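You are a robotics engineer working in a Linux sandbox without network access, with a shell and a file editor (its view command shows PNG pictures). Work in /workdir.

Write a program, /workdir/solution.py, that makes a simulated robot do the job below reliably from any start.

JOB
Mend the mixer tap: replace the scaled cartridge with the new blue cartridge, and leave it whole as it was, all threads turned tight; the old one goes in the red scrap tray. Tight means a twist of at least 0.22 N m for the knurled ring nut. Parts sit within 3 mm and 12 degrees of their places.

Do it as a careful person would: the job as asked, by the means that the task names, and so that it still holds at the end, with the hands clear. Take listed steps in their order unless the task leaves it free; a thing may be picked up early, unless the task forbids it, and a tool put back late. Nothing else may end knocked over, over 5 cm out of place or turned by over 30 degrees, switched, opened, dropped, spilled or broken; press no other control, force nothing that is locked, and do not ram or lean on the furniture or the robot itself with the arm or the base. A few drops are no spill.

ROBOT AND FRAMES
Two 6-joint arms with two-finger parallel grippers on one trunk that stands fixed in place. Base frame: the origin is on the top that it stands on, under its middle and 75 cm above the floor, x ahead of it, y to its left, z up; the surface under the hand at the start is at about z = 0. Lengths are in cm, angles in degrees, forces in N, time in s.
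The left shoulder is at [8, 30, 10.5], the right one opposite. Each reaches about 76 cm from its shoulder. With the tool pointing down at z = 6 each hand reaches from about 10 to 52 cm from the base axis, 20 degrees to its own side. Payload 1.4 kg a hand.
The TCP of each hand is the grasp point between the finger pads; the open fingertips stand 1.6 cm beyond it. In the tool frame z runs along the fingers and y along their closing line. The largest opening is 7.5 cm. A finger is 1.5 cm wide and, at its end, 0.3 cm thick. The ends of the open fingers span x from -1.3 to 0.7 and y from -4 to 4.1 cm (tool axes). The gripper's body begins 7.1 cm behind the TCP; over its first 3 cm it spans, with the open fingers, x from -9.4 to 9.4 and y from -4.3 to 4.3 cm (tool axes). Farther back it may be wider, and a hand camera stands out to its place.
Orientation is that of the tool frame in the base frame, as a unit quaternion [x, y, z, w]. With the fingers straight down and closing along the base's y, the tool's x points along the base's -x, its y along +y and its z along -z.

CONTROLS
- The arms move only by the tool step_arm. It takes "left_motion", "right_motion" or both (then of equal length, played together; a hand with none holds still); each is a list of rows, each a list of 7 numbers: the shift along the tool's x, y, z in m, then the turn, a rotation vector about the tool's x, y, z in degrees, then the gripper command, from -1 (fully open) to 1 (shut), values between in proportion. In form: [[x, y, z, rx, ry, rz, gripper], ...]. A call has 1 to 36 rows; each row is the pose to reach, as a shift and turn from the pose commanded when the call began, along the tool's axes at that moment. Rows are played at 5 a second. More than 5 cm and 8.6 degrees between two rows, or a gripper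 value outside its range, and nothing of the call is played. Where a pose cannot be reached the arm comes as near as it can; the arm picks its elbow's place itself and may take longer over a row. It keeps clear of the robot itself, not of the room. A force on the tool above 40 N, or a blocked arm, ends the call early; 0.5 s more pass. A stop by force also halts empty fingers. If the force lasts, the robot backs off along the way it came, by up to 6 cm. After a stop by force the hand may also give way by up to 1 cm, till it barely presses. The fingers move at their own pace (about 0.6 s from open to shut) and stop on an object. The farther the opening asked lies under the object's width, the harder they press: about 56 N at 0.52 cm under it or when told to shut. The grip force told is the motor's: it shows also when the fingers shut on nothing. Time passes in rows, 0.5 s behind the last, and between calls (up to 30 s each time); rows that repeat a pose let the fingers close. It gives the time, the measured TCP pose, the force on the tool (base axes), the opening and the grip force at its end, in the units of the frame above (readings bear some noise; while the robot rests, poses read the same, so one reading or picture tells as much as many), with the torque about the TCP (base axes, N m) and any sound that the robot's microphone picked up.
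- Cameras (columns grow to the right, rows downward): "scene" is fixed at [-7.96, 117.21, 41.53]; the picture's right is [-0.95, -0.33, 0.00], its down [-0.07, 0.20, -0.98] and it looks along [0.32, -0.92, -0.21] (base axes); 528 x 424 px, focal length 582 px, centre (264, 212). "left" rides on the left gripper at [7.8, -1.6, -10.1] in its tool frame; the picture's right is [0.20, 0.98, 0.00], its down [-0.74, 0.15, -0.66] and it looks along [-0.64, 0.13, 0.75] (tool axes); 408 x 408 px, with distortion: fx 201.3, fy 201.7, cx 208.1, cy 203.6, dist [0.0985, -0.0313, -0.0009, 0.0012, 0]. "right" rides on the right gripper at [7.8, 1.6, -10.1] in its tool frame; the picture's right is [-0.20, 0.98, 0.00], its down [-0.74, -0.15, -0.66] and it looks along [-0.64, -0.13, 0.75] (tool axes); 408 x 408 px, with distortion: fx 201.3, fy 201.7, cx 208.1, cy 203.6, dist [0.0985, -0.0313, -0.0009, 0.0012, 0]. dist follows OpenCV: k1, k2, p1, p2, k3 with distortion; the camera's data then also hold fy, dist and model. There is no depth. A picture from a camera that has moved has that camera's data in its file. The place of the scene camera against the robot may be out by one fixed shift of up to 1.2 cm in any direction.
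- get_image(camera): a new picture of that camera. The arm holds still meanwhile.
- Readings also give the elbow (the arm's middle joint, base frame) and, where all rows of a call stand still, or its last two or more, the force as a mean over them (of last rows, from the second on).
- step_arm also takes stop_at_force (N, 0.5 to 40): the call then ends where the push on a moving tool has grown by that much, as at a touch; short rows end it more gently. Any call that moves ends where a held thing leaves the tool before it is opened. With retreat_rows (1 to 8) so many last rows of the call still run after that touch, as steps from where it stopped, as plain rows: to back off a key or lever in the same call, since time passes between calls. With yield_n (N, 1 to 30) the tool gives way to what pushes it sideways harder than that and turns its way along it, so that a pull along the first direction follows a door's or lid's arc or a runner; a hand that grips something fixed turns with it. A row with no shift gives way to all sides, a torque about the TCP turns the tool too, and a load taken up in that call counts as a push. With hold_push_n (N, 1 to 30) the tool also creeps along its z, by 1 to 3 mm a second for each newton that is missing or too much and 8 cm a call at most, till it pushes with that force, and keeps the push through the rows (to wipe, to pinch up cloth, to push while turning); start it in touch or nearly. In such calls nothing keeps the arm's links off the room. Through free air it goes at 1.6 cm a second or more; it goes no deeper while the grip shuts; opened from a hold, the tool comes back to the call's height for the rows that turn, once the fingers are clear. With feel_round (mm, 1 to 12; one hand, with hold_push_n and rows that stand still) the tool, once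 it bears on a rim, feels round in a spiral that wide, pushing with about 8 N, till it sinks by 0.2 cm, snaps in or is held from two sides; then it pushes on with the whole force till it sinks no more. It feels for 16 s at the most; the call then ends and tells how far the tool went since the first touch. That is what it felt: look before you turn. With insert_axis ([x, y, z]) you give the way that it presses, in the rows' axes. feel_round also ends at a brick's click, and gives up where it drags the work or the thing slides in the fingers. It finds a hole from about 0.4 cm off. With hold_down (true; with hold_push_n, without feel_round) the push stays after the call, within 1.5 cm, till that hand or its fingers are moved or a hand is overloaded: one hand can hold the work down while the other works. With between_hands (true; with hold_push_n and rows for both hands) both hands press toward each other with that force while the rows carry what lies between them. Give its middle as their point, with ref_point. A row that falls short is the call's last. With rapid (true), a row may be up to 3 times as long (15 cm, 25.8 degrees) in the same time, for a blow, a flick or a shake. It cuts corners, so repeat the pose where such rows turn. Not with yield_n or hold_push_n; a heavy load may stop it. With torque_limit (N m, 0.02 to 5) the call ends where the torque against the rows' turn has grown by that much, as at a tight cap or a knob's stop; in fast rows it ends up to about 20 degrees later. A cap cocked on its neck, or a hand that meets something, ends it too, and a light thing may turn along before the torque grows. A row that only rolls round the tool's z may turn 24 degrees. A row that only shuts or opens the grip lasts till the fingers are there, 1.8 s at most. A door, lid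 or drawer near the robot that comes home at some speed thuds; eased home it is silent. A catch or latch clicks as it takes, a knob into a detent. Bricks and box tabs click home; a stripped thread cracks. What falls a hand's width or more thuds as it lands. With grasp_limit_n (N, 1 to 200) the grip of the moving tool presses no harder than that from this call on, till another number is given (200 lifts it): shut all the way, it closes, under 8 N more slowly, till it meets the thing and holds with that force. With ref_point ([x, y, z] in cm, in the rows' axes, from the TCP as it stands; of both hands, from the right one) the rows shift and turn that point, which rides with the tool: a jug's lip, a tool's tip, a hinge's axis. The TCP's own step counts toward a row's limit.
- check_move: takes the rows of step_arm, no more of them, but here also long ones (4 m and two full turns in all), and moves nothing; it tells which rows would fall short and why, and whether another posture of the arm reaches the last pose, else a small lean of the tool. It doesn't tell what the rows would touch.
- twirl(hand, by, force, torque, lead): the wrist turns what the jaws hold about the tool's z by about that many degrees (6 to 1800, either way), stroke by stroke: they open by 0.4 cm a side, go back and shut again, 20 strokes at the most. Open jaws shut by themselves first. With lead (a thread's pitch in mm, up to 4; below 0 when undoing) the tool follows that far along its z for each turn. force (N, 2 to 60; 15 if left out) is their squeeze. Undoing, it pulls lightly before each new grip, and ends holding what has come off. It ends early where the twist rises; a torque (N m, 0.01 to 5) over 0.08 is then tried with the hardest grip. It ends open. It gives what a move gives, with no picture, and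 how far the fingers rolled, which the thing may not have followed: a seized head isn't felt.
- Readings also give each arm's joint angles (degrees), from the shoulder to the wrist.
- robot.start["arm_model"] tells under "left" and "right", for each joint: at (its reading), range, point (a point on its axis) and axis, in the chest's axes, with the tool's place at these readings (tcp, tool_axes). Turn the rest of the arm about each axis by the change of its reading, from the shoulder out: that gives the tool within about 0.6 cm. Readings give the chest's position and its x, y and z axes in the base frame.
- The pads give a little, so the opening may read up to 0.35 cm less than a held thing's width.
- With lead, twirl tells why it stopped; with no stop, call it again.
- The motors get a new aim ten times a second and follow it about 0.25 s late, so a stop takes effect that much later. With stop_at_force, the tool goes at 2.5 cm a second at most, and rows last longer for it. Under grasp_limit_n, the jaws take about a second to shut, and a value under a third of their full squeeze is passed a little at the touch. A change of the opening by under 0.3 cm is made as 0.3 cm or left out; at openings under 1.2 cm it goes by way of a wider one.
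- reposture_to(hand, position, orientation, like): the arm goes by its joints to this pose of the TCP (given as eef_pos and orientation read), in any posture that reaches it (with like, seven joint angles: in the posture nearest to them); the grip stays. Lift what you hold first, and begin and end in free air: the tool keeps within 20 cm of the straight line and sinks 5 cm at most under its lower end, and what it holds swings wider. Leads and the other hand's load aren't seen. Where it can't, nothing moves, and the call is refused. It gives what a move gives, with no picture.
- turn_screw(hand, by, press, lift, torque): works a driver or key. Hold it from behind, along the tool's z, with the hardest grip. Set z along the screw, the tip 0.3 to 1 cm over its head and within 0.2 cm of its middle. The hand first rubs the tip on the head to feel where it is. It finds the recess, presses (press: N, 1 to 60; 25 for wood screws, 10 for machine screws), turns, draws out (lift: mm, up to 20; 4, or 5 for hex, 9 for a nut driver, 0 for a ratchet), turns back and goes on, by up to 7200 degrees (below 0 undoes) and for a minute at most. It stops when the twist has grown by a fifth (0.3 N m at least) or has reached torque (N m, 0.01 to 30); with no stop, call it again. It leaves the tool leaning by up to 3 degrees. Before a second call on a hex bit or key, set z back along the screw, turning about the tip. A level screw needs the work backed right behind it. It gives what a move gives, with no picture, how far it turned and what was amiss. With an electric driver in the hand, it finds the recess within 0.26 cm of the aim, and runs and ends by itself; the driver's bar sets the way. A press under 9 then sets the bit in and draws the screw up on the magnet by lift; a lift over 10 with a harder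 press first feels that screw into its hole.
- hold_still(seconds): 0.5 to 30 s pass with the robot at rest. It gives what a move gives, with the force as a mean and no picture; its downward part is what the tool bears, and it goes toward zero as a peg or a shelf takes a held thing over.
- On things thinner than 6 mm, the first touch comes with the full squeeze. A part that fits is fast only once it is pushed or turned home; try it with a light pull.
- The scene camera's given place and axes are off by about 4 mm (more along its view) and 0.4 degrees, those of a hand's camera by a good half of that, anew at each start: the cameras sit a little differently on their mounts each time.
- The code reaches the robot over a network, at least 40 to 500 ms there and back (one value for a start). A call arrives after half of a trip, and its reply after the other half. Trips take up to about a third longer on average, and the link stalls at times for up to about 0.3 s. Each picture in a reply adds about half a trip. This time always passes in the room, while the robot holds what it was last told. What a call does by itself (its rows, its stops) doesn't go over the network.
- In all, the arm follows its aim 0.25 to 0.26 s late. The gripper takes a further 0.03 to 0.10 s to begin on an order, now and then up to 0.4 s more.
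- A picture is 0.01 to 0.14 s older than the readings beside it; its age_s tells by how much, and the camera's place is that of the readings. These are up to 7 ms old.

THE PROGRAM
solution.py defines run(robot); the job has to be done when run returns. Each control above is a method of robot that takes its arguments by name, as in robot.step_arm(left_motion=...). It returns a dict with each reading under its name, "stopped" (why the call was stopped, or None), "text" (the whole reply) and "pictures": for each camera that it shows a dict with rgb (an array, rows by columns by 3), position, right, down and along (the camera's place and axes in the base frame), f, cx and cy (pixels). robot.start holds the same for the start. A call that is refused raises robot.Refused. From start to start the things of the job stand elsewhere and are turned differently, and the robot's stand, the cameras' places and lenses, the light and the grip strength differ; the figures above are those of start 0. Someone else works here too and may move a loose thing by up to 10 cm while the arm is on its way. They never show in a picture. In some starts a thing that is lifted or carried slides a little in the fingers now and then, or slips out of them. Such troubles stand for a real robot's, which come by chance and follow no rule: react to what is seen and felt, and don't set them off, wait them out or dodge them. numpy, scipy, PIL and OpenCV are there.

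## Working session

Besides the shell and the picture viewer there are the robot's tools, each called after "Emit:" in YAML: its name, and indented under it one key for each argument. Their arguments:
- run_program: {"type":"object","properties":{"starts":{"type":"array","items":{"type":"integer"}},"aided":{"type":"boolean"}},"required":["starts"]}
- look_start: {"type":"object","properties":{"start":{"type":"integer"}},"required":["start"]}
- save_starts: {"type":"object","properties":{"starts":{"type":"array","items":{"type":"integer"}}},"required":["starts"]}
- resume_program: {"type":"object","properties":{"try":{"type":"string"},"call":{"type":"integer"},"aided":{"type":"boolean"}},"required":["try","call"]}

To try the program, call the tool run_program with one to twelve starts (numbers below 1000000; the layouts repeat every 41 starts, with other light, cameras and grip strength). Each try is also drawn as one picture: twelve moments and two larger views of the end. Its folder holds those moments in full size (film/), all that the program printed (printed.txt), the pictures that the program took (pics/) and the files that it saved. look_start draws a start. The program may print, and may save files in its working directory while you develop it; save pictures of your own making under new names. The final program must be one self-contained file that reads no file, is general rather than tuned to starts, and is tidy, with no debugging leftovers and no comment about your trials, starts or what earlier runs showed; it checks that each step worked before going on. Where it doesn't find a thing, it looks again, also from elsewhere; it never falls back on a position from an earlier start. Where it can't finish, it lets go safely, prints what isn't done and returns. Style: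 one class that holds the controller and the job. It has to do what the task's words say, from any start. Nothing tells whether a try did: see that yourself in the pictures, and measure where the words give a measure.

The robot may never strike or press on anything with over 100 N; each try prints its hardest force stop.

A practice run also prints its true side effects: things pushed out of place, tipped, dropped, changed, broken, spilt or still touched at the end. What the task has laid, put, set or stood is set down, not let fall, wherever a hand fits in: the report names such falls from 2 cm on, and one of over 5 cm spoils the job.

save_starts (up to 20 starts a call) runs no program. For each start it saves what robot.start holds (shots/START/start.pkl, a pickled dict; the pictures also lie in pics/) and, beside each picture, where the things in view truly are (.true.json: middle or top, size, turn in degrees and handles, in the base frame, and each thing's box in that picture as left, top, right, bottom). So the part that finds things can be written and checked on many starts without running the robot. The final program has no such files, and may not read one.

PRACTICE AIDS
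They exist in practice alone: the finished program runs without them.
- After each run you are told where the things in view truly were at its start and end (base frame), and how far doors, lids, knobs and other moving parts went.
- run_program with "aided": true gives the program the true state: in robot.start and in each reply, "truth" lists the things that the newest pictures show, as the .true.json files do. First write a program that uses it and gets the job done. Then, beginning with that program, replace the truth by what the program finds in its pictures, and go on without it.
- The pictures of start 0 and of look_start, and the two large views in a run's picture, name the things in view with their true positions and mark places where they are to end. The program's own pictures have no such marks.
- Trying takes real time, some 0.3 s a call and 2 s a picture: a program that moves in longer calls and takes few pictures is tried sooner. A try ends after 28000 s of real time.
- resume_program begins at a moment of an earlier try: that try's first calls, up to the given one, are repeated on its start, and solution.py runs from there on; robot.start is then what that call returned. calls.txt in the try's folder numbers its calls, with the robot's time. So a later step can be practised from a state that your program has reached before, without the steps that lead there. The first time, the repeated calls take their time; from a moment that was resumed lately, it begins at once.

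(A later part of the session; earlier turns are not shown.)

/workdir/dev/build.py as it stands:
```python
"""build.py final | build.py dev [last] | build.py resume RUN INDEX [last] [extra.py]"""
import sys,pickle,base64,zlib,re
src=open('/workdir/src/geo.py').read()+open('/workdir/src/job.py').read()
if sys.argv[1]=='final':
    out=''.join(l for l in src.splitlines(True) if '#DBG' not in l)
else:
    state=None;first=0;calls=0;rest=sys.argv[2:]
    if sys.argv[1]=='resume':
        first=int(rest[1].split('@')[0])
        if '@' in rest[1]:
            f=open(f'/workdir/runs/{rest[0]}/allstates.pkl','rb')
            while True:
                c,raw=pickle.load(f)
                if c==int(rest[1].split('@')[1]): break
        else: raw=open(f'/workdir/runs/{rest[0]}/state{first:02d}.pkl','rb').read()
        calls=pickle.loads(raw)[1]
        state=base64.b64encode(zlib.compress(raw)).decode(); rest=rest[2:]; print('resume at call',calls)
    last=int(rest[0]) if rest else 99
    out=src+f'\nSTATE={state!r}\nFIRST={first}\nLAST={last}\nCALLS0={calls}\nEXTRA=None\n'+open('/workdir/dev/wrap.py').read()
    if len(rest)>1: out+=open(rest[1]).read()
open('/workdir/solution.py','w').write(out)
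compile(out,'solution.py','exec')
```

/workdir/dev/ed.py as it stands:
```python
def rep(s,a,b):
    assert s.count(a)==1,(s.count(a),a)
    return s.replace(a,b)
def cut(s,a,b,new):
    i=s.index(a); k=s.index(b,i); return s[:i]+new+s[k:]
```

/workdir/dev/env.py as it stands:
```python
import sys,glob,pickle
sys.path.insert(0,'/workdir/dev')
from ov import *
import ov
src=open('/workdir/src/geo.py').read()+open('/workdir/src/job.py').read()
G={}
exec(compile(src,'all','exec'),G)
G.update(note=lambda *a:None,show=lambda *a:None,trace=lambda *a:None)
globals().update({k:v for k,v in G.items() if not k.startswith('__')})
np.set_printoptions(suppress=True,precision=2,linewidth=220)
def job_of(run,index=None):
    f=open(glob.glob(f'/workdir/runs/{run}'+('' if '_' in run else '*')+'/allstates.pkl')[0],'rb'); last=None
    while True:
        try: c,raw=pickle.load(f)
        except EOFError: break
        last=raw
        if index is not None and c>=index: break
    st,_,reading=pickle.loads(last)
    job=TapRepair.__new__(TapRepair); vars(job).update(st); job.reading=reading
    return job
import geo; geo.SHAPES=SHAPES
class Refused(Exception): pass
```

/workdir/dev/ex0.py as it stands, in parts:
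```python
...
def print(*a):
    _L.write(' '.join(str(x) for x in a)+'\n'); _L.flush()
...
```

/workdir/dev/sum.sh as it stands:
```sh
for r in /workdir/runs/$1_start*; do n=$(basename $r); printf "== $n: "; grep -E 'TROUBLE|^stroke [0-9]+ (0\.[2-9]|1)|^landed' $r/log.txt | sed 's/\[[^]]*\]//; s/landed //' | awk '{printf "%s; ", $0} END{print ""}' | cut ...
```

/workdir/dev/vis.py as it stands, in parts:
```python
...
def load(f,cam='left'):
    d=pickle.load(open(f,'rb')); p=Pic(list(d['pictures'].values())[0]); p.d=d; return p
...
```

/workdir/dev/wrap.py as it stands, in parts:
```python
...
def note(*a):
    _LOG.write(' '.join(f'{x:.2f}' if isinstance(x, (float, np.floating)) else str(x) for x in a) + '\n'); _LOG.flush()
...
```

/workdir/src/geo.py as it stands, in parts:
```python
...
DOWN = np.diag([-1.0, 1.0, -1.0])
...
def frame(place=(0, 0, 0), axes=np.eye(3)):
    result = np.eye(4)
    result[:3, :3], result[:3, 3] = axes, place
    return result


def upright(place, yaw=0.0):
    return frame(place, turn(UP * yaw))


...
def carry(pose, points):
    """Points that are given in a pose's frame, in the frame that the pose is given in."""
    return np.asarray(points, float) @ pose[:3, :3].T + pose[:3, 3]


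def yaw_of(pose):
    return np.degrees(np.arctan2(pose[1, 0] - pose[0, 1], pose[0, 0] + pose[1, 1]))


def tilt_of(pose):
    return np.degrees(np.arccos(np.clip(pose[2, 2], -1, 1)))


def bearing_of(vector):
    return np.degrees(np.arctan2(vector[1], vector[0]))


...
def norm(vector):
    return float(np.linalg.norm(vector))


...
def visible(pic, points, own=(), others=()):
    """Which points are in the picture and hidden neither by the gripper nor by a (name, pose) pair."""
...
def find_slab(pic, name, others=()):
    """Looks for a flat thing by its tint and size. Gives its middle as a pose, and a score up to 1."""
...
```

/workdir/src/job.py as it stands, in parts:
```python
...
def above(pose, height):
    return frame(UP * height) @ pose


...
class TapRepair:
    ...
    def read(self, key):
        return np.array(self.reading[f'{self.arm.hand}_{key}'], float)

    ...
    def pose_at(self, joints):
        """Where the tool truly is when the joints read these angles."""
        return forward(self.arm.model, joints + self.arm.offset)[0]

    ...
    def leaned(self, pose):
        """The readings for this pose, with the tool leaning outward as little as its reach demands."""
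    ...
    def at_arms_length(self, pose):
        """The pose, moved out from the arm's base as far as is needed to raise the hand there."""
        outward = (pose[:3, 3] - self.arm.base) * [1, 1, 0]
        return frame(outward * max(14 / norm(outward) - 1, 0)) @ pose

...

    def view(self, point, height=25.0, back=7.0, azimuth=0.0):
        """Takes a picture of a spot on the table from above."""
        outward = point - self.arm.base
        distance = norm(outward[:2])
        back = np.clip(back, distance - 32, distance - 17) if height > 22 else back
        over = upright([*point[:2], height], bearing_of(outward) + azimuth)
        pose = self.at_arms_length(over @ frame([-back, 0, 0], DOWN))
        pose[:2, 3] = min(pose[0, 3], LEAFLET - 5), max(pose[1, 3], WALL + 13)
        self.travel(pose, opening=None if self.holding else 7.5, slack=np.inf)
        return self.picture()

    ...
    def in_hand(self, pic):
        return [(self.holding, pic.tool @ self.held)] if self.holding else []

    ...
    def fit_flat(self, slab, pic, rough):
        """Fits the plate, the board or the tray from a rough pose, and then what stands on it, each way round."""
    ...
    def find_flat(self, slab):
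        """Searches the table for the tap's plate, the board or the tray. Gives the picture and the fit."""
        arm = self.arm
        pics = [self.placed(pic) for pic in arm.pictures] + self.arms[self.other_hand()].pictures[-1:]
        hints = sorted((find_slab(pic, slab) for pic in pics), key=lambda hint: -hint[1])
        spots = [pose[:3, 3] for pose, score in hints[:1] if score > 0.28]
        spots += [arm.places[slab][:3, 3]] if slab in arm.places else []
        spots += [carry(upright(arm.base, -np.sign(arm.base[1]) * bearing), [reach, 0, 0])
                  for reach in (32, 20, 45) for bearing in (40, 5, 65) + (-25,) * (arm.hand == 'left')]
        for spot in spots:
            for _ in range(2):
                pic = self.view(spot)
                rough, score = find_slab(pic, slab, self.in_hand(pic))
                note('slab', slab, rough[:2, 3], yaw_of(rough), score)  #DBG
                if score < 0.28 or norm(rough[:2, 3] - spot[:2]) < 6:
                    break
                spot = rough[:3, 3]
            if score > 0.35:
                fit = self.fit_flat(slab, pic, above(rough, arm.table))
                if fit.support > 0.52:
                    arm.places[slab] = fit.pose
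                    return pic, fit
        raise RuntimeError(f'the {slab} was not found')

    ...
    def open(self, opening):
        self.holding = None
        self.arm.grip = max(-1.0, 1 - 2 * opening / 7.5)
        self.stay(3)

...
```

```bash
cd /workdir && cp src/job.py dev/job_v10.py && cat > /tmp/e1.py <<'E'
import sys; sys.path.insert(0,'/workdir/dev')
from ed import *
s=open('/workdir/src/job.py').read()
s=cut(s,"""        for spot in spots:
            for _ in range(2):
                pic = self.view(spot)""","        raise RuntimeError(f'the {slab} was not found')","""        for spot in spots:
            for height, needed, aside in ((25.0, 0.42, 6), (21.0, 0.35, 10), (19.0, 0.28, 10)):
                pic = self.view(spot, height, max(7.0, norm(spot - arm.base) - 32))
                rough, score = find_slab(pic, slab, self.in_hand(pic))
                note('slab', slab, rough[:2, 3], yaw_of(rough), score)  #DBG
                if score < 0.26:
                    break
                if score > needed and norm(rough[:2, 3] - spot[:2]) < aside:
                    fit = self.fit_flat(slab, pic, above(rough, arm.table))
                    if fit.support > 0.52:
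                        arm.places[slab] = fit.pose
                        return pic, fit
                spot = rough[:3, 3]
""")
s=rep(s,"""    def view(self, point, height=25.0, back=7.0, azimuth=0.0):
        \"\"\"Takes a picture of a spot on the table from above.\"\"\"
        outward = point - self.arm.base
        distance = norm(outward[:2])
        back = np.clip(back, distance - 32, distance - 17) if height > 22 else back
        over = upright([*point[:2], height], bearing_of(outward) + azimuth)
""","""    def view(self, point, height, back, azimuth=0.0):
        \"\"\"Takes a picture of a spot on the table from above, standing back from it.\"\"\"
        over = upright([*point[:2], height], bearing_of(point - self.arm.base) + azimuth)
""")
s=rep(s,"if score > 0.28]\n        spots += [arm.places","if score > 0.26]\n        spots += [arm.places")
open('/workdir/src/job.py','w').write(s)
E
python3 /tmp/e1.py; grep -n "self.view(" src/job.py; grep -B3 -A6 "^fits 0.[234]" runs/03[0-5]_*/log.txt | grep -E "slab|fits" | cut -c1-150 | head -40
```

```text
416:                pic = self.view(spot, height, max(7.0, norm(spot - arm.base) - 32))
452:                pic = self.view(arm.places['plate'][:3, 3], *stance)
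592:            pic = self.view(spot, 19.0 if norm(spot - arm.base) > 18 else 12.5, 3.0)
614:            pics = [self.view(place, height, 3.0, azimuth) for azimuth in (0, 70, -70)]
847:        pic = self.view(arm.places['board'][:3, 3], 20.0, 3.0)
runs/030_start124/log.txt-slab tray [ 30.   -13.75] -138.00 0.42
runs/030_start124/log.txt:fits 0.40 -12.22 [ 31.83 -13.21   1.11] -39.85 0.86
runs/030_start124/log.txt-slab tray [ 33.75 -13.  ] -111.00 0.40
runs/030_start124/log.txt-fits 0.88 51.03 [ 33.71 -12.74   0.83] -108.95 0.56
runs/035_start62/log.txt-slab tray [ 30.75 -19.  ] -132.00 0.50
runs/035_start62/log.txt:fits 0.35 -19.69 [ 31.45 -17.88   0.35] -123.23 0.70
runs/035_start62/log.txt-slab tray [ 30.75 -19.  ] -132.00 0.48
runs/035_start62/log.txt:fits 0.29 -20.12 [ 31.89 -17.15   0.28] -36.74 0.81
runs/035_start62/log.txt-slab tray [ 34.5 -19. ] -102.00 0.71
runs/035_start62/log.txt-slab tray [ 30. -19.] -132.00 0.45
runs/035_start62/log.txt:fits 0.26 -25.75 [ 31.5  -17.92   0.32] -34.66 0.76
runs/035_start62/log.txt-slab tray [ 39.75 -10.  ] -126.00 0.14
```

```bash
cd /workdir && grep -n -B2 -A2 "^fits 0.35" runs/035_start62/log.txt | cut -c1-200; cat > /tmp/t1.py <<'E'
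import sys; sys.path.insert(0,'/workdir/dev')
from env import *
import re
t=open('/workdir/runs/035_start62/log.txt').read(); n=int(re.search(r'fits 0.35.*\n *\[fit(\d+)',t).group(1))
pic,d=load('035_start62',n)
job=job_of('035_start62',d['call']); print(job.holding)
for dist in (20,27,34,40,45,50,55):
    point=carry(upright(job.arm.base,-60),[dist,0,0]); row=[]
    for height,back in ((25,max(7,dist-32)),(25,max(7,dist-38)),(21,max(7,dist-32)),(21,max(7,dist-40)),(21,7),(19,max(4,dist-44)),(19,4)):
        outward=point-job.arm.base; distance=norm(outward[:2])
        pose=job.at_arms_length(upright([*point[:2],height],bearing_of(outward))@frame([-back,0,0],DOWN))
        tool=job.pose_at(job.leaned(pose)); pic.tool=tool; pic.pose=tool@job.arm.mount
        g=np.stack(np.meshgrid(np.arange(-9,9.1),np.arange(-9,9.1),[1.1]),-1).reshape(-1,3)
        row.append('%d/%2d: %.2f l%2d'%(height,back,visible(pic,carry(upright(point,-10),g),others=job.in_hand(pic)).mean(),180-tilt_of(tool)))
    print(dist,' | '.join(row))
E
OMP_NUM_THREADS=1 python3 /tmp/t1.py
```

```text
636-      truth scale.cart [21.7, 1.7, 22.9] y-120 t2
637-slab tray [ 30.75 -19.  ] -132.00 0.50
638:fits 0.35 -19.69 [ 31.45 -17.88   0.35] -123.23 0.70
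639-      [fit061]
640-    #326 t501.8 n6 l [22.05  2.32 25.  ] err [ 0.3  -0.03  0.07] [-0.2 -0.2  0.7] F [-2.3, 3.7, -5.0] T [-0.06, -0.06, 0.1] w 1.56 56.40  
old cartridge
20 25/ 7: 0.63 l32 | 25/ 7: 0.63 l32 | 21/ 7: 0.84 l20 | 21/ 7: 0.84 l20 | 21/ 7: 0.84 l20 | 19/ 4: 0.81 l12 | 19/ 4: 0.81 l12
27 25/ 7: 0.86 l24 | 25/ 7: 0.86 l24 | 21/ 7: 0.86 l14 | 21/ 7: 0.86 l14 | 21/ 7: 0.86 l14 | 19/ 4: 0.80 l 6 | 19/ 4: 0.80 l 6
34 25/ 7: 0.92 l20 | 25/ 7: 0.92 l20 | 21/ 7: 0.85 l12 | 21/ 7: 0.85 l12 | 21/ 7: 0.85 l12 | 19/ 4: 0.81 l 7 | 19/ 4: 0.81 l 7
40 25/ 8: 0.93 l22 | 25/ 7: 0.90 l22 | 21/ 8: 0.86 l14 | 21/ 7: 0.86 l14 | 21/ 7: 0.86 l14 | 19/ 4: 0.81 l12 | 19/ 4: 0.81 l12
45 25/13: 1.00 l22 | 25/ 7: 0.86 l24 | 21/13: 0.81 l14 | 21/ 7: 0.86 l16 | 21/ 7: 0.86 l16 | 19/ 4: 0.81 l16 | 19/ 4: 0.81 l16
50 25/18: 1.00 l22 | 25/12: 0.99 l24 | 21/18: 0.72 l14 | 21/10: 0.89 l18 | 21/ 7: 0.85 l22 | 19/ 6: 0.83 l20 | 19/ 4: 0.79 l22
55 25/23: 0.96 l22 | 25/17: 1.00 l24 | 21/23: 0.63 l14 | 21/15: 0.84 l18 | 21/ 7: 0.86 l28 | 19/11: 0.85 l20 | 19/ 4: 0.74 l30
```

```bash
cd /workdir && cat > /tmp/e1.py <<'E'
import sys; sys.path.insert(0,'/workdir/dev')
from ed import *
s=open('/workdir/src/job.py').read()
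s=rep(s,"""            for height, needed, aside in ((25.0, 0.42, 6), (21.0, 0.35, 10), (19.0, 0.28, 10)):
                pic = self.view(spot, height, max(7.0, norm(spot - arm.base) - 32))
""","""            for height, reach, needed in ((25.0, 32, 0.42), (21.0, 40, 0.35), (19.0, 44, 0.28)):
                pic = self.view(spot, height, max(7.0, norm(spot - arm.base) - reach))
""")
s=rep(s,"spot[:2]) < aside:","spot[:2]) < 7:")
open('/workdir/src/job.py','w').write(s)
E
python3 /tmp/e1.py; sed -n 403,432p src/job.py; python3 dev/build.py dev
```

```text
        return fit

    def find_flat(self, slab):
        """Searches the table for the tap's plate, the board or the tray. Gives the picture and the fit."""
        arm = self.arm
        pics = [self.placed(pic) for pic in arm.pictures] + self.arms[self.other_hand()].pictures[-1:]
        hints = sorted((find_slab(pic, slab) for pic in pics), key=lambda hint: -hint[1])
        spots = [pose[:3, 3] for pose, score in hints[:1] if score > 0.26]
        spots += [arm.places[slab][:3, 3]] if slab in arm.places else []
        spots += [carry(upright(arm.base, -np.sign(arm.base[1]) * bearing), [reach, 0, 0])
                  for reach in (32, 20, 45) for bearing in (40, 5, 65) + (-25,) * (arm.hand == 'left')]
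        for spot in spots:
            for height, reach, needed in ((25.0, 32, 0.42), (21.0, 40, 0.35), (19.0, 44, 0.28)):
                pic = self.view(spot, height, max(7.0, norm(spot - arm.base) - reach))
                rough, score = find_slab(pic, slab, self.in_hand(pic))
                note('slab', slab, rough[:2, 3], yaw_of(rough), score)  #DBG
                if score < 0.26:
                    break
                if score > needed and norm(rough[:2, 3] - spot[:2]) < 7:
                    fit = self.fit_flat(slab, pic, above(rough, arm.table))
                    if fit.support > 0.52:
                        arm.places[slab] = fit.pose
                        return pic, fit
                spot = rough[:3, 3]
        raise RuntimeError(f'the {slab} was not found')

    def calibrate(self):
        """Finds the tap and, from several views of it, how far the joints' readings are off."""
        arm = self.arm
        arm.offset, arm.table = np.zeros(6), 0.0
```

Emit:
run_program:
  starts: [22,104,145,103,66,68,69,70,124,206,214,219]
  aided: true

```text
start 22: the program ran to its end; ended at 1212 s after 686 calls; force stops 0; side effects: none; picture: runs/036_start22/film.png
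truly, at the start (base frame, cm): mixer tap middle [19.9, 13.8, 4.9], turned -69.0 degrees; blue cartridge middle [35.7, 35.3, 4.5], turned -93.0 degrees; dome cover middle [21.5, 14.4, 9.6], turned -69.0 degrees; mixer lever middle [18.9, 13.4, 13.2], turned -69.0 degrees; red scrap tray top [32.4, -13.2, 0.4], turned -104.0 degrees; spare parts board middle [29.2, 41.6, 0.6], turned -93.0 degrees; red scrap tray middle [32.4, -13.2, 1.1], turned -104.0 degrees; mixer tap leaflet middle [57.5, 11.6, 13.3], turned -85.0 degrees
truly, at the end (base frame, cm): mixer tap middle [19.9, 13.9, 4.9], turned -69.0 degrees; dome cover middle [21.5, 14.5, 9.6], turned -71.0 degrees; mixer lever middle [18.9, 13.4, 13.2], turned -69.0 degrees; scaled cartridge middle [30.6, -10.1, 3.8], turned -107.0 degrees; red scrap tray top [32.4, -13.2, 0.4], turned -104.0 degrees; spare parts board middle [29.2, 41.6, 0.6], turned -93.0 degrees
The tap is mended, and the old cartridge is in the tray.

start 104: the program ran to its end; ended at 1040 s after 735 calls; force stops 0; side effects: none; picture: runs/036_start104/film.png
truly, at the start (base frame, cm): mixer tap middle [19.9, 13.8, 4.9], turned -69.0 degrees; blue cartridge middle [35.7, 35.3, 4.5], turned -93.0 degrees; dome cover middle [21.5, 14.4, 9.6], turned -69.0 degrees; mixer lever middle [18.9, 13.4, 13.2], turned -69.0 degrees; red scrap tray top [32.4, -13.2, 0.4], turned -104.0 degrees; spare parts board middle [29.2, 41.6, 0.6], turned -93.0 degrees; red scrap tray middle [32.4, -13.2, 1.1], turned -104.0 degrees; mixer tap leaflet middle [57.5, 11.6, 13.3], turned -85.0 degrees
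truly, at the end (base frame, cm): mixer tap middle [19.9, 13.8, 4.9], turned -69.0 degrees; dome cover middle [21.5, 14.4, 9.6], turned -66.0 degrees; mixer lever middle [18.9, 13.4, 13.2], turned -69.0 degrees; scaled cartridge middle [31.6, -11.8, 3.8], turned -91.0 degrees; red scrap tray top [32.4, -13.2, 0.4], turned -104.0 degrees; spare parts board middle [29.2, 41.6, 0.6], turned -93.0 degrees
The tap is mended, and the old cartridge is in the tray.

start 145: the program ran to its end; ended at 1146 s after 711 calls; force stops 0; side effects: none; picture: runs/036_start145/film.png
truly, at the start (base frame, cm): mixer tap middle [19.9, 13.8, 4.9], turned -69.0 degrees; blue cartridge middle [35.7, 35.3, 4.5], turned -93.0 degrees; dome cover middle [21.5, 14.4, 9.6], turned -69.0 degrees; mixer lever middle [18.9, 13.4, 13.2], turned -69.0 degrees; red scrap tray top [32.4, -13.2, 0.4], turned -104.0 degrees; spare parts board middle [29.2, 41.6, 0.6], turned -93.0 degrees; red scrap tray middle [32.4, -13.2, 1.1], turned -104.0 degrees; mixer tap leaflet middle [57.5, 11.6, 13.3], turned -85.0 degrees
truly, at the end (base frame, cm): mixer tap middle [19.9, 13.8, 4.9], turned -69.0 degrees; dome cover middle [21.5, 14.4, 9.6], turned -70.0 degrees; mixer lever middle [18.9, 13.4, 13.2], turned -69.0 degrees; scaled cartridge middle [31.4, -11.6, 3.8], turned -105.0 degrees; red scrap tray top [32.4, -13.2, 0.4], turned -104.0 degrees; spare parts board middle [29.2, 41.6, 0.6], turned -93.0 degrees
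The tap is mended, and the old cartridge is in the tray.

start 103: the program ran to its end; ended at 987 s after 751 calls; force stops 0; side effects: none; picture: runs/036_start103/film.png
truly, at the start (base frame, cm): mixer tap middle [30.0, 12.5, 4.9], turned -88.0 degrees; blue cartridge middle [36.9, 28.3, 4.5], turned -94.0 degrees; dome cover middle [31.7, 12.6, 9.6], turned -88.0 degrees; mixer lever middle [28.9, 12.5, 13.2], turned -88.0 degrees; red scrap tray top [32.7, -17.8, 0.4], turned -100.0 degrees; spare parts board middle [30.5, 34.8, 0.6], turned -94.0 degrees; red scrap tray middle [32.7, -17.8, 1.1], turned -100.0 degrees; mixer tap leaflet middle [56.5, 17.2, 13.3], turned -88.0 degrees
truly, at the end (base frame, cm): mixer tap middle [30.1, 12.6, 4.9], turned -88.0 degrees; dome cover middle [31.8, 12.6, 9.6], turned -88.0 degrees; mixer lever middle [29.0, 12.5, 13.2], turned -87.0 degrees; scaled cartridge middle [31.5, -16.6, 3.8], turned -100.0 degrees; red scrap tray top [32.7, -17.8, 0.4], turned -100.0 degrees; spare parts board middle [30.5, 34.8, 0.6], turned -94.0 degrees; mixer tap leaflet middle [56.5, 17.2, 13.3], turned -88.0 degrees
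The tap is mended, and the old cartridge is in the tray.

start 66: the program ran to its end; ended at 1101 s after 719 calls; force stops 0; side effects: none; picture: runs/036_start66/film.png
truly, at the start (base frame, cm): mixer tap middle [25.8, 6.4, 4.9], turned -64.0 degrees; blue cartridge middle [39.7, 29.1, 4.5], turned -77.0 degrees; dome cover middle [27.3, 7.1, 9.6], turned -64.0 degrees; mixer lever middle [24.8, 5.9, 13.2], turned -64.0 degrees; red scrap tray top [30.0, -20.2, 0.4], turned -124.0 degrees; spare parts board middle [31.7, 33.3, 0.6], turned -77.0 degrees; red scrap tray middle [30.0, -20.2, 1.1], turned -124.0 degrees; mixer tap leaflet middle [57.5, 7.5, 13.3], turned -90.0 degrees
truly, at the end (base frame, cm): mixer tap middle [25.8, 6.4, 4.9], turned -64.0 degrees; dome cover middle [27.4, 7.1, 9.6], turned -65.0 degrees; mixer lever middle [24.8, 5.9, 13.2], turned -64.0 degrees; spare parts board middle [31.7, 33.3, 0.6], turned -77.0 degrees
The tap is mended, and the old cartridge is in the tray.

start 68: the program ran to its end; ended at 1344 s after 712 calls; force stops 0; side effects: none; picture: runs/036_start68/film.png
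truly, at the start (base frame, cm): mixer tap middle [31.0, 14.8, 4.9], turned -121.0 degrees; blue cartridge middle [36.9, 39.4, 4.5], turned -70.0 degrees; dome cover middle [32.5, 13.9, 9.6], turned -121.0 degrees; mixer lever middle [30.1, 15.3, 13.2], turned -121.0 degrees; red scrap tray top [25.9, -10.8, 0.4], turned -72.0 degrees; spare parts board middle [28.4, 42.6, 0.6], turned -70.0 degrees; mixer tap leaflet middle [55.8, 8.3, 13.3], turned -93.0 degrees; red scrap tray middle [25.9, -10.8, 1.1], turned -72.0 degrees
truly, at the end (base frame, cm): mixer tap middle [31.0, 14.8, 4.9], turned -121.0 degrees; dome cover middle [32.5, 13.9, 9.6], turned -122.0 degrees; mixer lever middle [30.1, 15.3, 13.2], turned -121.0 degrees; scaled cartridge middle [25.5, -9.3, 3.8], turned 152.0 degrees; red scrap tray top [25.9, -10.8, 0.4], turned -72.0 degrees; spare parts board middle [28.4, 42.6, 0.6], turned -70.0 degrees
The tap is mended, and the old cartridge is in the tray.

start 69: the program ran to its end; ended at 1341 s after 808 calls; force stops 0; side effects: none; picture: runs/036_start69/film.png
truly, at the start (base frame, cm): mixer tap middle [33.8, 15.3, 4.9], turned -109.0 degrees; blue cartridge middle [35.6, 37.3, 4.5], turned -89.0 degrees; red collar ring middle [35.4, 14.7, 11.2], turned -109.0 degrees; dome cover middle [35.4, 14.7, 9.6], turned -109.0 degrees; mixer lever middle [32.8, 15.6, 13.2], turned -109.0 degrees; red scrap tray top [37.4, -9.3, 0.4], turned -118.0 degrees; mixer tap leaflet middle [57.4, 25.6, 13.3], turned -92.0 degrees; spare parts board middle [28.7, 43.1, 0.6], turned -89.0 degrees; red scrap tray middle [37.4, -9.3, 1.1], turned -118.0 degrees
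truly, at the end (base frame, cm): mixer tap middle [33.8, 15.3, 4.9], turned -109.0 degrees; red collar ring middle [35.5, 14.7, 11.2], turned 45.0 degrees; dome cover middle [35.5, 14.7, 9.6], turned -108.0 degrees; mixer lever middle [32.8, 15.6, 13.2], turned -108.0 degrees; scaled cartridge middle [36.6, -7.6, 3.8], turned -133.0 degrees; red scrap tray top [37.4, -9.3, 0.4], turned -118.0 degrees; spare parts board middle [28.7, 43.1, 0.6], turned -89.0 degrees; mixer tap leaflet middle [57.4, 25.6, 13.3], turned -92.0 degrees
The tap is mended, and the old cartridge is in the tray.

start 70: the program ran to its end; ended at 954 s after 678 calls; force stops 0; side effects: none; picture: runs/036_start70/film.png
truly, at the start (base frame, cm): mixer tap middle [28.2, 12.6, 4.9], turned -42.0 degrees; blue cartridge middle [36.9, 34.7, 4.5], turned -79.0 degrees; red collar ring middle [29.3, 13.8, 11.2], turned -42.0 degrees; dome cover middle [29.3, 13.8, 9.6], turned -42.0 degrees; mixer lever middle [27.4, 11.7, 13.2], turned -42.0 degrees; spare parts board middle [29.1, 39.4, 0.6], turned -79.0 degrees; red scrap tray middle [26.8, -11.9, 1.1], turned -82.0 degrees; mixer tap leaflet middle [56.8, 7.6, 13.3], turned -90.0 degrees
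truly, at the end (base frame, cm): mixer tap middle [28.2, 12.6, 4.9], turned -42.0 degrees; red collar ring middle [29.3, 13.9, 11.2], turned -41.0 degrees; dome cover middle [29.3, 13.8, 9.6], turned -42.0 degrees; mixer lever middle [27.5, 11.7, 13.2], turned -41.0 degrees; scaled cartridge middle [26.0, -10.3, 3.8], turned -51.0 degrees; spare parts board middle [29.1, 39.4, 0.6], turned -80.0 degrees
The tap is mended, and the old cartridge is in the tray.

start 124: the program ran to its end; ended at 1262 s after 760 calls; force stops 0; side effects: none; picture: runs/036_start124/film.png
truly, at the start (base frame, cm): mixer tap middle [34.0, 13.6, 4.9], turned -105.0 degrees; blue cartridge middle [38.0, 39.3, 4.5], turned -73.0 degrees; dome cover middle [35.6, 13.1, 9.6], turned -105.0 degrees; mixer lever middle [32.9, 13.8, 13.2], turned -105.0 degrees; red scrap tray top [34.8, -11.0, 0.4], turned -108.0 degrees; mixer tap leaflet middle [56.9, 21.1, 13.3], turned -91.0 degrees; spare parts board middle [29.7, 43.0, 0.6], turned -73.0 degrees; red scrap tray middle [34.8, -11.0, 1.1], turned -108.0 degrees
truly, at the end (base frame, cm): mixer tap middle [34.0, 13.5, 4.9], turned -105.0 degrees; dome cover middle [35.6, 13.1, 9.6], turned -104.0 degrees; mixer lever middle [32.9, 13.8, 13.2], turned -104.0 degrees; scaled cartridge middle [33.9, -9.3, 3.8], turned -109.0 degrees; red scrap tray top [34.8, -11.0, 0.4], turned -108.0 degrees; spare parts board middle [29.7, 43.0, 0.6], turned -73.0 degrees; mixer tap leaflet middle [56.9, 21.1, 13.3], turned -91.0 degrees
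The tap is mended, and the old cartridge is in the tray.

start 206: the program ran to its end; ended at 1070 s after 736 calls; force stops 0; side effects: none; picture: runs/036_start206/film.png
truly, at the start (base frame, cm): mixer tap middle [34.0, 13.6, 4.9], turned -105.0 degrees; blue cartridge middle [38.0, 39.3, 4.5], turned -73.0 degrees; red collar ring middle [35.6, 13.1, 11.2], turned -105.0 degrees; dome cover middle [35.6, 13.1, 9.6], turned -105.0 degrees; mixer lever middle [32.9, 13.8, 13.2], turned -105.0 degrees; red scrap tray top [34.8, -11.0, 0.4], turned -108.0 degrees; mixer tap leaflet middle [56.9, 21.1, 13.3], turned -91.0 degrees; spare parts board middle [29.7, 43.0, 0.6], turned -73.0 degrees; red scrap tray middle [34.8, -11.0, 1.1], turned -108.0 degrees
truly, at the end (base frame, cm): mixer tap middle [34.0, 13.6, 4.9], turned -105.0 degrees; dome cover middle [35.6, 13.1, 9.6], turned -104.0 degrees; mixer lever middle [32.9, 13.8, 13.2], turned -104.0 degrees; scaled cartridge middle [34.0, -9.0, 3.8], turned -18.0 degrees; red scrap tray top [34.8, -11.0, 0.4], turned -108.0 degrees; spare parts board middle [29.7, 43.0, 0.6], turned -73.0 degrees; mixer tap leaflet middle [56.9, 21.1, 13.3], turned -91.0 degrees
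The tap is mended, and the old cartridge is in the tray.

start 214: the program ran to its end; ended at 1103 s after 756 calls; force stops 0; side effects: none; picture: runs/036_start214/film.png
truly, at the start (base frame, cm): mixer tap middle [20.7, 6.3, 4.9], turned -121.0 degrees; blue cartridge middle [39.4, 29.0, 4.5], turned -87.0 degrees; dome cover middle [22.2, 5.5, 9.6], turned -121.0 degrees; mixer lever middle [19.8, 6.9, 13.2], turned -121.0 degrees; red scrap tray top [29.3, -22.5, 0.4], turned -98.0 degrees; spare parts board middle [32.3, 34.6, 0.6], turned -87.0 degrees; red scrap tray middle [29.3, -22.5, 1.1], turned -98.0 degrees; mixer tap leaflet middle [58.0, 10.7, 13.3], turned -92.0 degrees
truly, at the end (base frame, cm): mixer tap middle [20.7, 6.3, 4.9], turned -121.0 degrees; dome cover middle [22.2, 5.4, 9.6], turned -122.0 degrees; mixer lever middle [19.8, 6.8, 13.2], turned -120.0 degrees; scaled cartridge middle [28.7, -23.1, 3.8], turned -172.0 degrees; red scrap tray top [29.3, -22.5, 0.4], turned -98.0 degrees; spare parts board middle [32.3, 34.6, 0.6], turned -87.0 degrees
The tap is mended, and the old cartridge is in the tray.

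start 219: the program ran to its end; ended at 1006 s after 751 calls; force stops 0; side effects: none; picture: runs/036_start219/film.png
truly, at the start (base frame, cm): mixer tap middle [21.3, -0.6, 4.9], turned -103.0 degrees; blue cartridge middle [37.0, 19.5, 4.5], turned -92.0 degrees; dome cover middle [23.0, -1.0, 9.6], turned -103.0 degrees; mixer lever middle [20.3, -0.3, 13.2], turned -103.0 degrees; red scrap tray top [33.8, -27.9, 0.4], turned -99.0 degrees; red scrap tray middle [33.8, -27.9, 1.1], turned -99.0 degrees; spare parts board middle [30.4, 25.7, 0.6], turned -92.0 degrees; mixer tap leaflet middle [56.8, -15.7, 13.3], turned -93.0 degrees
truly, at the end (base frame, cm): mixer tap middle [21.3, -0.6, 4.9], turned -103.0 degrees; dome cover middle [23.0, -1.0, 9.6], turned -104.0 degrees; mixer lever middle [20.3, -0.3, 13.2], turned -103.0 degrees; scaled cartridge middle [33.9, -28.2, 3.8], turned -159.0 degrees; red scrap tray top [33.8, -27.9, 0.4], turned -99.0 degrees; spare parts board middle [30.4, 25.7, 0.6], turned -92.0 degrees
The tap is mended, and the old cartridge is in the tray.
```

```bash
cd /workdir; bash dev/sum.sh 036; for r in runs/036_*; do printf "$r: "; grep -E "^slab|^fits" $r/log.txt | awk '$1=="slab"{printf "%s %s ", $2,$NF} $1=="fits"{printf "(%s); ", $2} END{print ""}'; done
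```

```text
== 036_start103: new cartridge -0.17 ; nut 0.45 ; stroke 6 0.53; dome -0.00 ; collar -0.13 ; lever 0.09 ; 
== 036_start104: new cartridge -0.28 ; nut 0.57 ; stroke 6 0.93; dome 1.20 ; dome -0.16 ; collar -0.08 ; lever 0.06 ; 
== 036_start124: new cartridge -0.24 ; nut 0.85 ; nut 0.96 ; nut 0.44 ; stroke 6 0.71; dome 0.04 ; collar -0.02 ; lever 0.09 ; 
== 036_start145: new cartridge -0.29 ; nut 0.66 ; stroke 6 0.94; dome -0.07 ; collar -0.12 ; lever 0.03 ; 
== 036_start206: new cartridge -0.16 ; nut 0.40 ; stroke 6 0.54; dome 1.43 ; dome 0.06 ; collar -0.07 ; lever -0.06 ; 
== 036_start214: new cartridge -0.17 ; nut 0.11 ; stroke 6 0.55; dome -0.01 ; collar -0.00 ; lever 0.10 ; 
== 036_start219: new cartridge -0.13 ; nut 0.79 ; stroke 7 0.87; dome 0.00 ; collar 0.98 ; collar -0.06 ; lever -0.16 ; 
== 036_start22: new cartridge -0.30 ; nut 0.55 ; stroke 6 0.59; dome -0.05 ; collar -0.11 ; lever -0.02 ; 
== 036_start66: new cartridge -0.19 ; nut 0.43 ; stroke 6 1.00; dome -0.06 ; collar 0.02 ; lever 0.07 ; 
== 036_start68: new cartridge -0.24 ; nut 1.03 ; nut 0.64 ; stroke 6 0.59; dome 0.05 ; collar -0.04 ; lever 0.02 ; 
== 036_start69: new cartridge -0.23 ; nut 0.61 ; stroke 6 0.52; dome 1.42 ; dome -0.02 ; collar 0.06 ; TROUBLE the lever slipped out of the fingers ; lever 0.12 ; 
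== 036_start70: new cartridge -0.13 ; nut 0.58 ; stroke 6 0.64; dome -0.06 ; collar -0.11 ; lever 0.11 ; 
runs/036_start103: tray 0.63 (0.79); plate 0.34 plate 0.65 (0.63); board 0.65 (0.96); tray 0.72 (0.88); tray 0.49 (0.28); tray 0.46 (0.88); tray 0.66 (0.91); 
runs/036_start104: tray 0.78 (0.96); plate 0.32 plate 0.58 (0.77); board 0.65 (0.97); tray 0.78 (0.98); tray 0.60 (0.88); tray 0.68 (0.98); 
runs/036_start124: tray 0.74 (0.96); plate 0.53 (0.44); plate 0.65 (0.74); board 0.67 (0.97); tray 0.71 (0.98); tray 0.63 (0.82); tray 0.60 (0.97); 
runs/036_start145: tray 0.81 (0.96); plate 0.34 plate 0.59 (0.70); board 0.65 (0.92); tray 0.78 (0.99); tray 0.56 (0.46); tray 0.68 (0.88); tray 0.70 (0.99); 
runs/036_start206: tray 0.71 (0.95); plate 0.55 (0.67); board 0.68 (0.93); tray 0.65 (0.93); tray 0.63 (0.84); tray 0.57 (0.92); 
runs/036_start214: tray 0.70 (0.93); plate 0.29 plate 0.72 (0.74); board 0.68 (0.99); plate 0.49 plate 0.76 (0.86); tray 0.67 (0.91); tray 0.67 (0.93); tray 0.63 (0.95); 
runs/036_start219: tray 0.66 (0.94); plate 0.52 plate 0.60 (0.69); board 0.68 (0.95); plate 0.55 plate 0.57 (0.84); tray 0.82 (0.94); tray 0.83 (0.94); tray 0.74 (0.95); 
runs/036_start22: tray 0.74 (0.95); plate 0.33 plate 0.57 (0.69); board 0.66 (0.93); tray 0.80 (0.95); tray 0.59 (0.76); tray 0.70 (0.94); 
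runs/036_start66: tray 0.75 (0.95); plate 0.53 (0.73); board 0.61 (0.93); plate 0.69 (0.80); tray 0.76 (0.92); tray 0.77 (0.92); tray 0.71 (0.92); 
runs/036_start68: tray 0.61 (0.95); plate 0.50 (0.60); board 0.61 (0.92); board 0.57 (0.92); tray 0.83 (0.95); tray 0.79 (0.87); tray 0.78 (0.94); 
runs/036_start69: tray 0.77 (0.93); plate 0.43 (0.69); board 0.62 (0.94); tray 0.70 (0.94); tray 0.49 (0.85); tray 0.63 (0.95); 
runs/036_start70: tray 0.73 (0.93); plate 0.57 (0.68); board 0.68 (0.95); tray 0.73 (0.94); tray 0.65 (0.85); tray 0.66 (0.92); 
```

Emit:
run_program:
  starts: [246,248,249,250,251,252,253,254,256,257,258,259]
  aided: true

```text
start 246: the program ran to its end; ended at 1029 s after 685 calls; force stops 0; side effects: none; picture: runs/037_start246/film.png
truly, at the start (base frame, cm): mixer tap middle [30.4, 15.0, 4.9], turned -64.0 degrees; blue cartridge middle [36.5, 39.3, 4.5], turned -102.0 degrees; dome cover middle [32.0, 15.8, 9.6], turned -64.0 degrees; mixer lever middle [29.5, 14.6, 13.2], turned -64.0 degrees; red scrap tray top [30.2, -8.5, 0.4], turned -78.0 degrees; mixer tap leaflet middle [56.8, 15.6, 13.3], turned -91.0 degrees; spare parts board middle [31.1, 46.5, 0.6], turned -102.0 degrees; red scrap tray middle [30.2, -8.5, 1.1], turned -78.0 degrees
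truly, at the end (base frame, cm): mixer tap middle [30.5, 15.1, 4.9], turned -64.0 degrees; dome cover middle [32.0, 15.8, 9.6], turned -64.0 degrees; mixer lever middle [29.5, 14.5, 13.2], turned -64.0 degrees; scaled cartridge middle [29.1, -6.2, 3.8], turned -168.0 degrees; red scrap tray top [30.2, -8.5, 0.4], turned -78.0 degrees; spare parts board middle [31.1, 46.5, 0.6], turned -102.0 degrees; mixer tap leaflet middle [56.8, 15.6, 13.3], turned -91.0 degrees
The tap is mended, and the old cartridge is in the tray.

start 248: the program ran to its end; ended at 986 s after 734 calls; force stops 0; side effects: none; picture: runs/037_start248/film.png
truly, at the start (base frame, cm): mixer tap middle [29.8, 12.5, 4.9], turned -119.0 degrees; blue cartridge middle [39.8, 33.9, 4.5], turned -95.0 degrees; red collar ring middle [31.3, 11.7, 11.2], turned -119.0 degrees; dome cover middle [31.3, 11.7, 9.6], turned -119.0 degrees; mixer lever middle [28.9, 13.0, 13.2], turned -119.0 degrees; red scrap tray top [30.5, -10.2, 0.4], turned -92.0 degrees; spare parts board middle [33.5, 40.4, 0.6], turned -95.0 degrees; red scrap tray middle [30.5, -10.2, 1.1], turned -92.0 degrees; mixer tap leaflet middle [55.1, 4.5, 13.3], turned -93.0 degrees
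truly, at the end (base frame, cm): mixer tap middle [29.8, 12.5, 4.9], turned -119.0 degrees; dome cover middle [31.3, 11.7, 9.6], turned -119.0 degrees; mixer lever middle [28.8, 13.0, 13.2], turned -118.0 degrees; scaled cartridge middle [29.9, -8.6, 3.8], turned -154.0 degrees; red scrap tray top [30.5, -10.2, 0.4], turned -92.0 degrees; spare parts board middle [33.5, 40.4, 0.6], turned -95.0 degrees
The tap is mended, and the old cartridge is in the tray.

start 249: the program ran to its end; ended at 1075 s after 780 calls; force stops 0; side effects: none; picture: runs/037_start249/film.png
truly, at the start (base frame, cm): mixer tap middle [20.4, -0.6, 4.9], turned -106.0 degrees; blue cartridge middle [35.7, 18.8, 4.5], turned -104.0 degrees; red collar ring middle [22.0, -1.0, 11.2], turned -106.0 degrees; dome cover middle [22.0, -1.0, 9.6], turned -106.0 degrees; mixer lever middle [19.3, -0.3, 13.2], turned -106.0 degrees; red scrap tray top [32.9, -31.7, 0.4], turned -121.0 degrees; red scrap tray middle [32.9, -31.7, 1.1], turned -121.0 degrees; spare parts board middle [30.5, 26.3, 0.6], turned -104.0 degrees; mixer tap leaflet middle [57.5, -2.3, 13.3], turned -95.0 degrees
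truly, at the end (base frame, cm): mixer tap middle [20.4, -0.6, 4.9], turned -106.0 degrees; dome cover middle [22.0, -1.0, 9.6], turned -106.0 degrees; mixer lever middle [19.3, -0.3, 13.2], turned -105.0 degrees; scaled cartridge middle [32.8, -29.6, 3.8], turned -166.0 degrees; red scrap tray top [32.9, -31.7, 0.4], turned -121.0 degrees; spare parts board middle [30.5, 26.3, 0.6], turned -104.0 degrees
The tap is mended, and the old cartridge is in the tray.

start 250: the program ran to its end; ended at 1077 s after 710 calls; force stops 0; side effects: none; picture: runs/037_start250/film.png
truly, at the start (base frame, cm): mixer tap middle [23.9, 8.8, 4.9], turned -73.0 degrees; blue cartridge middle [35.6, 27.9, 4.5], turned -101.0 degrees; dome cover middle [25.5, 9.3, 9.6], turned -73.0 degrees; mixer lever middle [22.8, 8.5, 13.2], turned -73.0 degrees; red scrap tray top [28.5, -15.2, 0.4], turned -127.0 degrees; spare parts board middle [30.0, 35.1, 0.6], turned -101.0 degrees; red scrap tray middle [28.5, -15.2, 1.1], turned -127.0 degrees; mixer tap leaflet middle [56.8, 2.4, 13.3], turned -92.0 degrees
truly, at the end (base frame, cm): mixer tap middle [23.9, 8.8, 4.9], turned -73.0 degrees; dome cover middle [25.5, 9.3, 9.6], turned -72.0 degrees; mixer lever middle [22.8, 8.5, 13.2], turned -73.0 degrees; spare parts board middle [30.0, 35.1, 0.6], turned -101.0 degrees
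The tap is mended, and the old cartridge is in the tray.

start 251: the program ran to its end; ended at 675 s after 402 calls; force stops 0; side effects: none; picture: runs/037_start251/film.png
truly, at the start (base frame, cm): mixer tap middle [23.0, 7.8, 4.9], turned -126.0 degrees; blue cartridge middle [36.4, 27.7, 4.5], turned -97.0 degrees; dome cover middle [24.4, 6.8, 9.6], turned -126.0 degrees; mixer lever middle [22.1, 8.5, 13.2], turned -126.0 degrees; red scrap tray top [26.0, -20.9, 0.4], turned -91.0 degrees; spare parts board middle [30.3, 34.5, 0.6], turned -97.0 degrees; red scrap tray middle [26.0, -20.9, 1.1], turned -91.0 degrees; mixer tap leaflet middle [54.8, -4.8, 13.3], turned -103.0 degrees
truly, at the end (base frame, cm): mixer tap middle [23.0, 7.8, 4.9], turned -126.0 degrees; blue cartridge middle [36.4, 27.7, 4.5], turned -97.0 degrees; red collar ring middle [30.5, 42.1, 1.6], turned -52.0 degrees; knurled ring nut middle [39.3, 41.3, 1.8], turned -54.0 degrees; dome cover middle [25.6, 27.9, 2.2], turned -82.0 degrees; scaled cartridge middle [24.2, 6.9, 10.1], turned -126.0 degrees; red scrap tray top [26.0, -20.9, 0.4], turned -91.0 degrees; red scrap tray middle [26.0, -20.9, 1.1], turned -91.0 degrees; mixer tap leaflet middle [54.8, -4.8, 13.3], turned -103.0 degrees
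Stopped: the views of the tap do not agree. Not done: get a hand to the old cartridge; put the old cartridge in the tray; fit the new cartridge; fit the nut; fit the dome; fit the collar; fit the lever; take the hand away.

start 252: the program ran to its end; ended at 1058 s after 750 calls; force stops 0; side effects: none; picture: runs/037_start252/film.png
truly, at the start (base frame, cm): mixer tap middle [34.0, 14.8, 4.9], turned -112.0 degrees; blue cartridge middle [39.3, 38.1, 4.5], turned -86.0 degrees; dome cover middle [35.6, 14.2, 9.6], turned -112.0 degrees; mixer lever middle [33.0, 15.2, 13.2], turned -112.0 degrees; red scrap tray top [29.5, -9.4, 0.4], turned -87.0 degrees; spare parts board middle [32.1, 43.6, 0.6], turned -86.0 degrees; mixer tap leaflet middle [57.3, 12.8, 13.3], turned -90.0 degrees; red scrap tray middle [29.5, -9.4, 1.1], turned -87.0 degrees
truly, at the end (base frame, cm): mixer tap middle [34.0, 14.8, 4.9], turned -112.0 degrees; dome cover middle [35.6, 14.2, 9.6], turned -113.0 degrees; mixer lever middle [33.0, 15.2, 13.2], turned -111.0 degrees; scaled cartridge middle [28.5, -7.2, 3.8], turned -148.0 degrees; red scrap tray top [29.5, -9.4, 0.4], turned -87.0 degrees; spare parts board middle [32.1, 43.6, 0.6], turned -86.0 degrees; mixer tap leaflet middle [57.3, 12.8, 13.3], turned -90.0 degrees
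The tap is mended, and the old cartridge is in the tray.

start 253: the program ran to its end; ended at 1258 s after 720 calls; force stops 0; side effects: none; picture: runs/037_start253/film.png
truly, at the start (base frame, cm): mixer tap middle [35.6, 14.4, 4.9], turned -99.0 degrees; blue cartridge middle [38.2, 38.9, 4.5], turned -69.0 degrees; red collar ring middle [37.3, 14.1, 11.2], turned -99.0 degrees; dome cover middle [37.3, 14.1, 9.6], turned -99.0 degrees; mixer lever middle [34.5, 14.5, 13.2], turned -99.0 degrees; mixer tap leaflet middle [58.3, 23.0, 13.3], turned -88.0 degrees; spare parts board middle [29.7, 42.1, 0.6], turned -69.0 degrees; red scrap tray middle [28.4, -7.2, 1.1], turned -74.0 degrees
truly, at the end (base frame, cm): mixer tap middle [35.6, 14.4, 4.9], turned -99.0 degrees; red collar ring middle [37.4, 14.1, 11.2], turned -58.0 degrees; dome cover middle [37.3, 14.1, 9.6], turned -100.0 degrees; mixer lever middle [34.6, 14.5, 13.2], turned -98.0 degrees; scaled cartridge middle [27.1, -4.9, 3.8], turned 136.0 degrees; red scrap tray top [28.4, -7.2, 0.4], turned -74.0 degrees; spare parts board middle [29.7, 42.1, 0.6], turned -69.0 degrees; mixer tap leaflet middle [58.3, 23.0, 13.3], turned -88.0 degrees
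The tap is mended, and the old cartridge is in the tray.

start 254: the program ran to its end; ended at 1254 s after 734 calls; force stops 0; side effects: none; picture: runs/037_start254/film.png
truly, at the start (base frame, cm): mixer tap middle [23.4, 3.0, 4.9], turned -145.0 degrees; blue cartridge middle [38.2, 27.6, 4.5], turned -89.0 degrees; red collar ring middle [24.3, 1.6, 11.2], turned -145.0 degrees; dome cover middle [24.3, 1.6, 9.6], turned -145.0 degrees; mixer lever middle [22.7, 3.9, 13.2], turned -145.0 degrees; red scrap tray top [33.8, -23.5, 0.4], turned -124.0 degrees; spare parts board middle [31.3, 33.5, 0.6], turned -89.0 degrees; red scrap tray middle [33.8, -23.5, 1.1], turned -124.0 degrees; mixer tap leaflet middle [57.1, 7.7, 13.3], turned -91.0 degrees
truly, at the end (base frame, cm): mixer tap middle [23.4, 2.9, 4.9], turned -145.0 degrees; dome cover middle [24.3, 1.6, 9.6], turned -146.0 degrees; mixer lever middle [22.8, 3.9, 13.2], turned -146.0 degrees; scaled cartridge middle [33.6, -24.0, 3.8], turned 175.0 degrees; red scrap tray top [33.8, -23.5, 0.4], turned -124.0 degrees; spare parts board middle [31.3, 33.5, 0.6], turned -89.0 degrees
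The tap is mended, and the old cartridge is in the tray.

start 256: the program ran to its end; ended at 1062 s after 714 calls; force stops 0; side effects: none; picture: runs/037_start256/film.png
truly, at the start (base frame, cm): mixer tap middle [30.0, 13.4, 4.9], turned -152.0 degrees; blue cartridge middle [39.3, 35.9, 4.5], turned -95.0 degrees; red collar ring middle [30.8, 11.9, 11.2], turned -152.0 degrees; dome cover middle [30.8, 11.9, 9.6], turned -152.0 degrees; mixer lever middle [29.5, 14.4, 13.2], turned -152.0 degrees; red scrap tray top [27.2, -11.0, 0.4], turned -100.0 degrees; spare parts board middle [33.0, 42.5, 0.6], turned -95.0 degrees; mixer tap leaflet middle [57.5, 17.5, 13.3], turned -90.0 degrees; red scrap tray middle [27.2, -11.0, 1.1], turned -100.0 degrees
truly, at the end (base frame, cm): mixer tap middle [30.0, 13.4, 4.9], turned -152.0 degrees; red collar ring middle [30.8, 11.8, 11.2], turned -158.0 degrees; dome cover middle [30.8, 11.9, 9.6], turned -152.0 degrees; mixer lever middle [29.5, 14.3, 13.2], turned -152.0 degrees; scaled cartridge middle [26.5, -9.2, 3.8], turned -174.0 degrees; red scrap tray top [27.2, -11.0, 0.4], turned -100.0 degrees; spare parts board middle [33.0, 42.5, 0.6], turned -95.0 degrees; mixer tap leaflet middle [57.5, 17.5, 13.3], turned -90.0 degrees
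The tap is mended, and the old cartridge is in the tray.

start 257: the program ran to its end; ended at 2418 s after 1229 calls; force stops 0; side effects: none; picture: runs/037_start257/film.png
truly, at the start (base frame, cm): mixer tap middle [34.1, 18.5, 4.9], turned -62.0 degrees; blue cartridge middle [35.4, 37.7, 4.5], turned -87.0 degrees; red collar ring middle [35.6, 19.3, 11.2], turned -62.0 degrees; dome cover middle [35.6, 19.3, 9.6], turned -62.0 degrees; mixer lever middle [33.1, 18.0, 13.2], turned -62.0 degrees; red scrap tray top [28.2, -10.2, 0.4], turned -60.0 degrees; spare parts board middle [28.2, 43.3, 0.6], turned -87.0 degrees; mixer tap leaflet middle [58.1, 15.4, 13.3], turned -88.0 degrees; red scrap tray middle [28.2, -10.2, 1.1], turned -60.0 degrees
truly, at the end (base frame, cm): mixer tap middle [34.1, 18.5, 4.9], turned -62.0 degrees; red collar ring middle [35.6, 19.3, 11.2], turned -66.0 degrees; dome cover middle [35.6, 19.3, 9.6], turned -62.0 degrees; mixer lever middle [33.2, 17.9, 13.2], turned -61.0 degrees; scaled cartridge middle [26.9, -8.5, 3.8], turned -46.0 degrees; red scrap tray top [28.2, -10.2, 0.4], turned -60.0 degrees; spare parts board middle [28.2, 43.3, 0.6], turned -87.0 degrees; mixer tap leaflet middle [58.1, 15.4, 13.3], turned -88.0 degrees
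The tap is mended, and the old cartridge is in the tray.

start 258: the program ran to its end; ended at 1126 s after 735 calls; force stops 0; side effects: none; picture: runs/037_start258/film.png
truly, at the start (base frame, cm): mixer tap middle [29.3, 16.1, 4.9], turned -92.0 degrees; blue cartridge middle [38.8, 38.6, 4.5], turned -92.0 degrees; dome cover middle [31.0, 16.0, 9.6], turned -92.0 degrees; mixer lever middle [28.2, 16.1, 13.2], turned -92.0 degrees; red scrap tray top [26.8, -7.8, 0.4], turned -66.0 degrees; spare parts board middle [32.2, 44.8, 0.6], turned -92.0 degrees; mixer tap leaflet middle [54.3, 7.8, 13.3], turned -86.0 degrees; red scrap tray middle [26.8, -7.8, 1.1], turned -66.0 degrees
truly, at the end (base frame, cm): mixer tap middle [29.3, 16.1, 4.9], turned -92.0 degrees; dome cover middle [31.0, 16.1, 9.6], turned -96.0 degrees; mixer lever middle [28.2, 16.1, 13.2], turned -91.0 degrees; scaled cartridge middle [25.7, -5.7, 3.8], turned -150.0 degrees; red scrap tray top [26.8, -7.8, 0.4], turned -66.0 degrees; spare parts board middle [32.3, 44.8, 0.6], turned -92.0 degrees
The tap is mended, and the old cartridge is in the tray.

start 259: the program ran to its end; ended at 1857 s after 973 calls; force stops 0; side effects: none; picture: runs/037_start259/film.png
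truly, at the start (base frame, cm): mixer tap middle [27.7, 9.4, 4.9], turned -54.0 degrees; blue cartridge middle [39.6, 32.7, 4.5], turned -89.0 degrees; dome cover middle [29.0, 10.4, 9.6], turned -54.0 degrees; mixer lever middle [26.8, 8.7, 13.2], turned -54.0 degrees; red scrap tray top [35.9, -16.9, 0.4], turned -120.0 degrees; spare parts board middle [32.7, 38.6, 0.6], turned -89.0 degrees; red scrap tray middle [35.9, -16.9, 1.1], turned -120.0 degrees; mixer tap leaflet middle [58.2, 10.0, 13.3], turned -91.0 degrees
truly, at the end (base frame, cm): mixer tap middle [27.7, 9.4, 4.9], turned -54.0 degrees; dome cover middle [29.1, 10.4, 9.6], turned -60.0 degrees; mixer lever middle [26.8, 8.8, 13.2], turned -54.0 degrees; scaled cartridge middle [35.5, -17.5, 3.8], turned -90.0 degrees; red scrap tray top [35.9, -16.9, 0.4], turned -120.0 degrees; spare parts board middle [32.7, 38.6, 0.6], turned -89.0 degrees
The tap is mended, and the old cartridge is in the tray.
```

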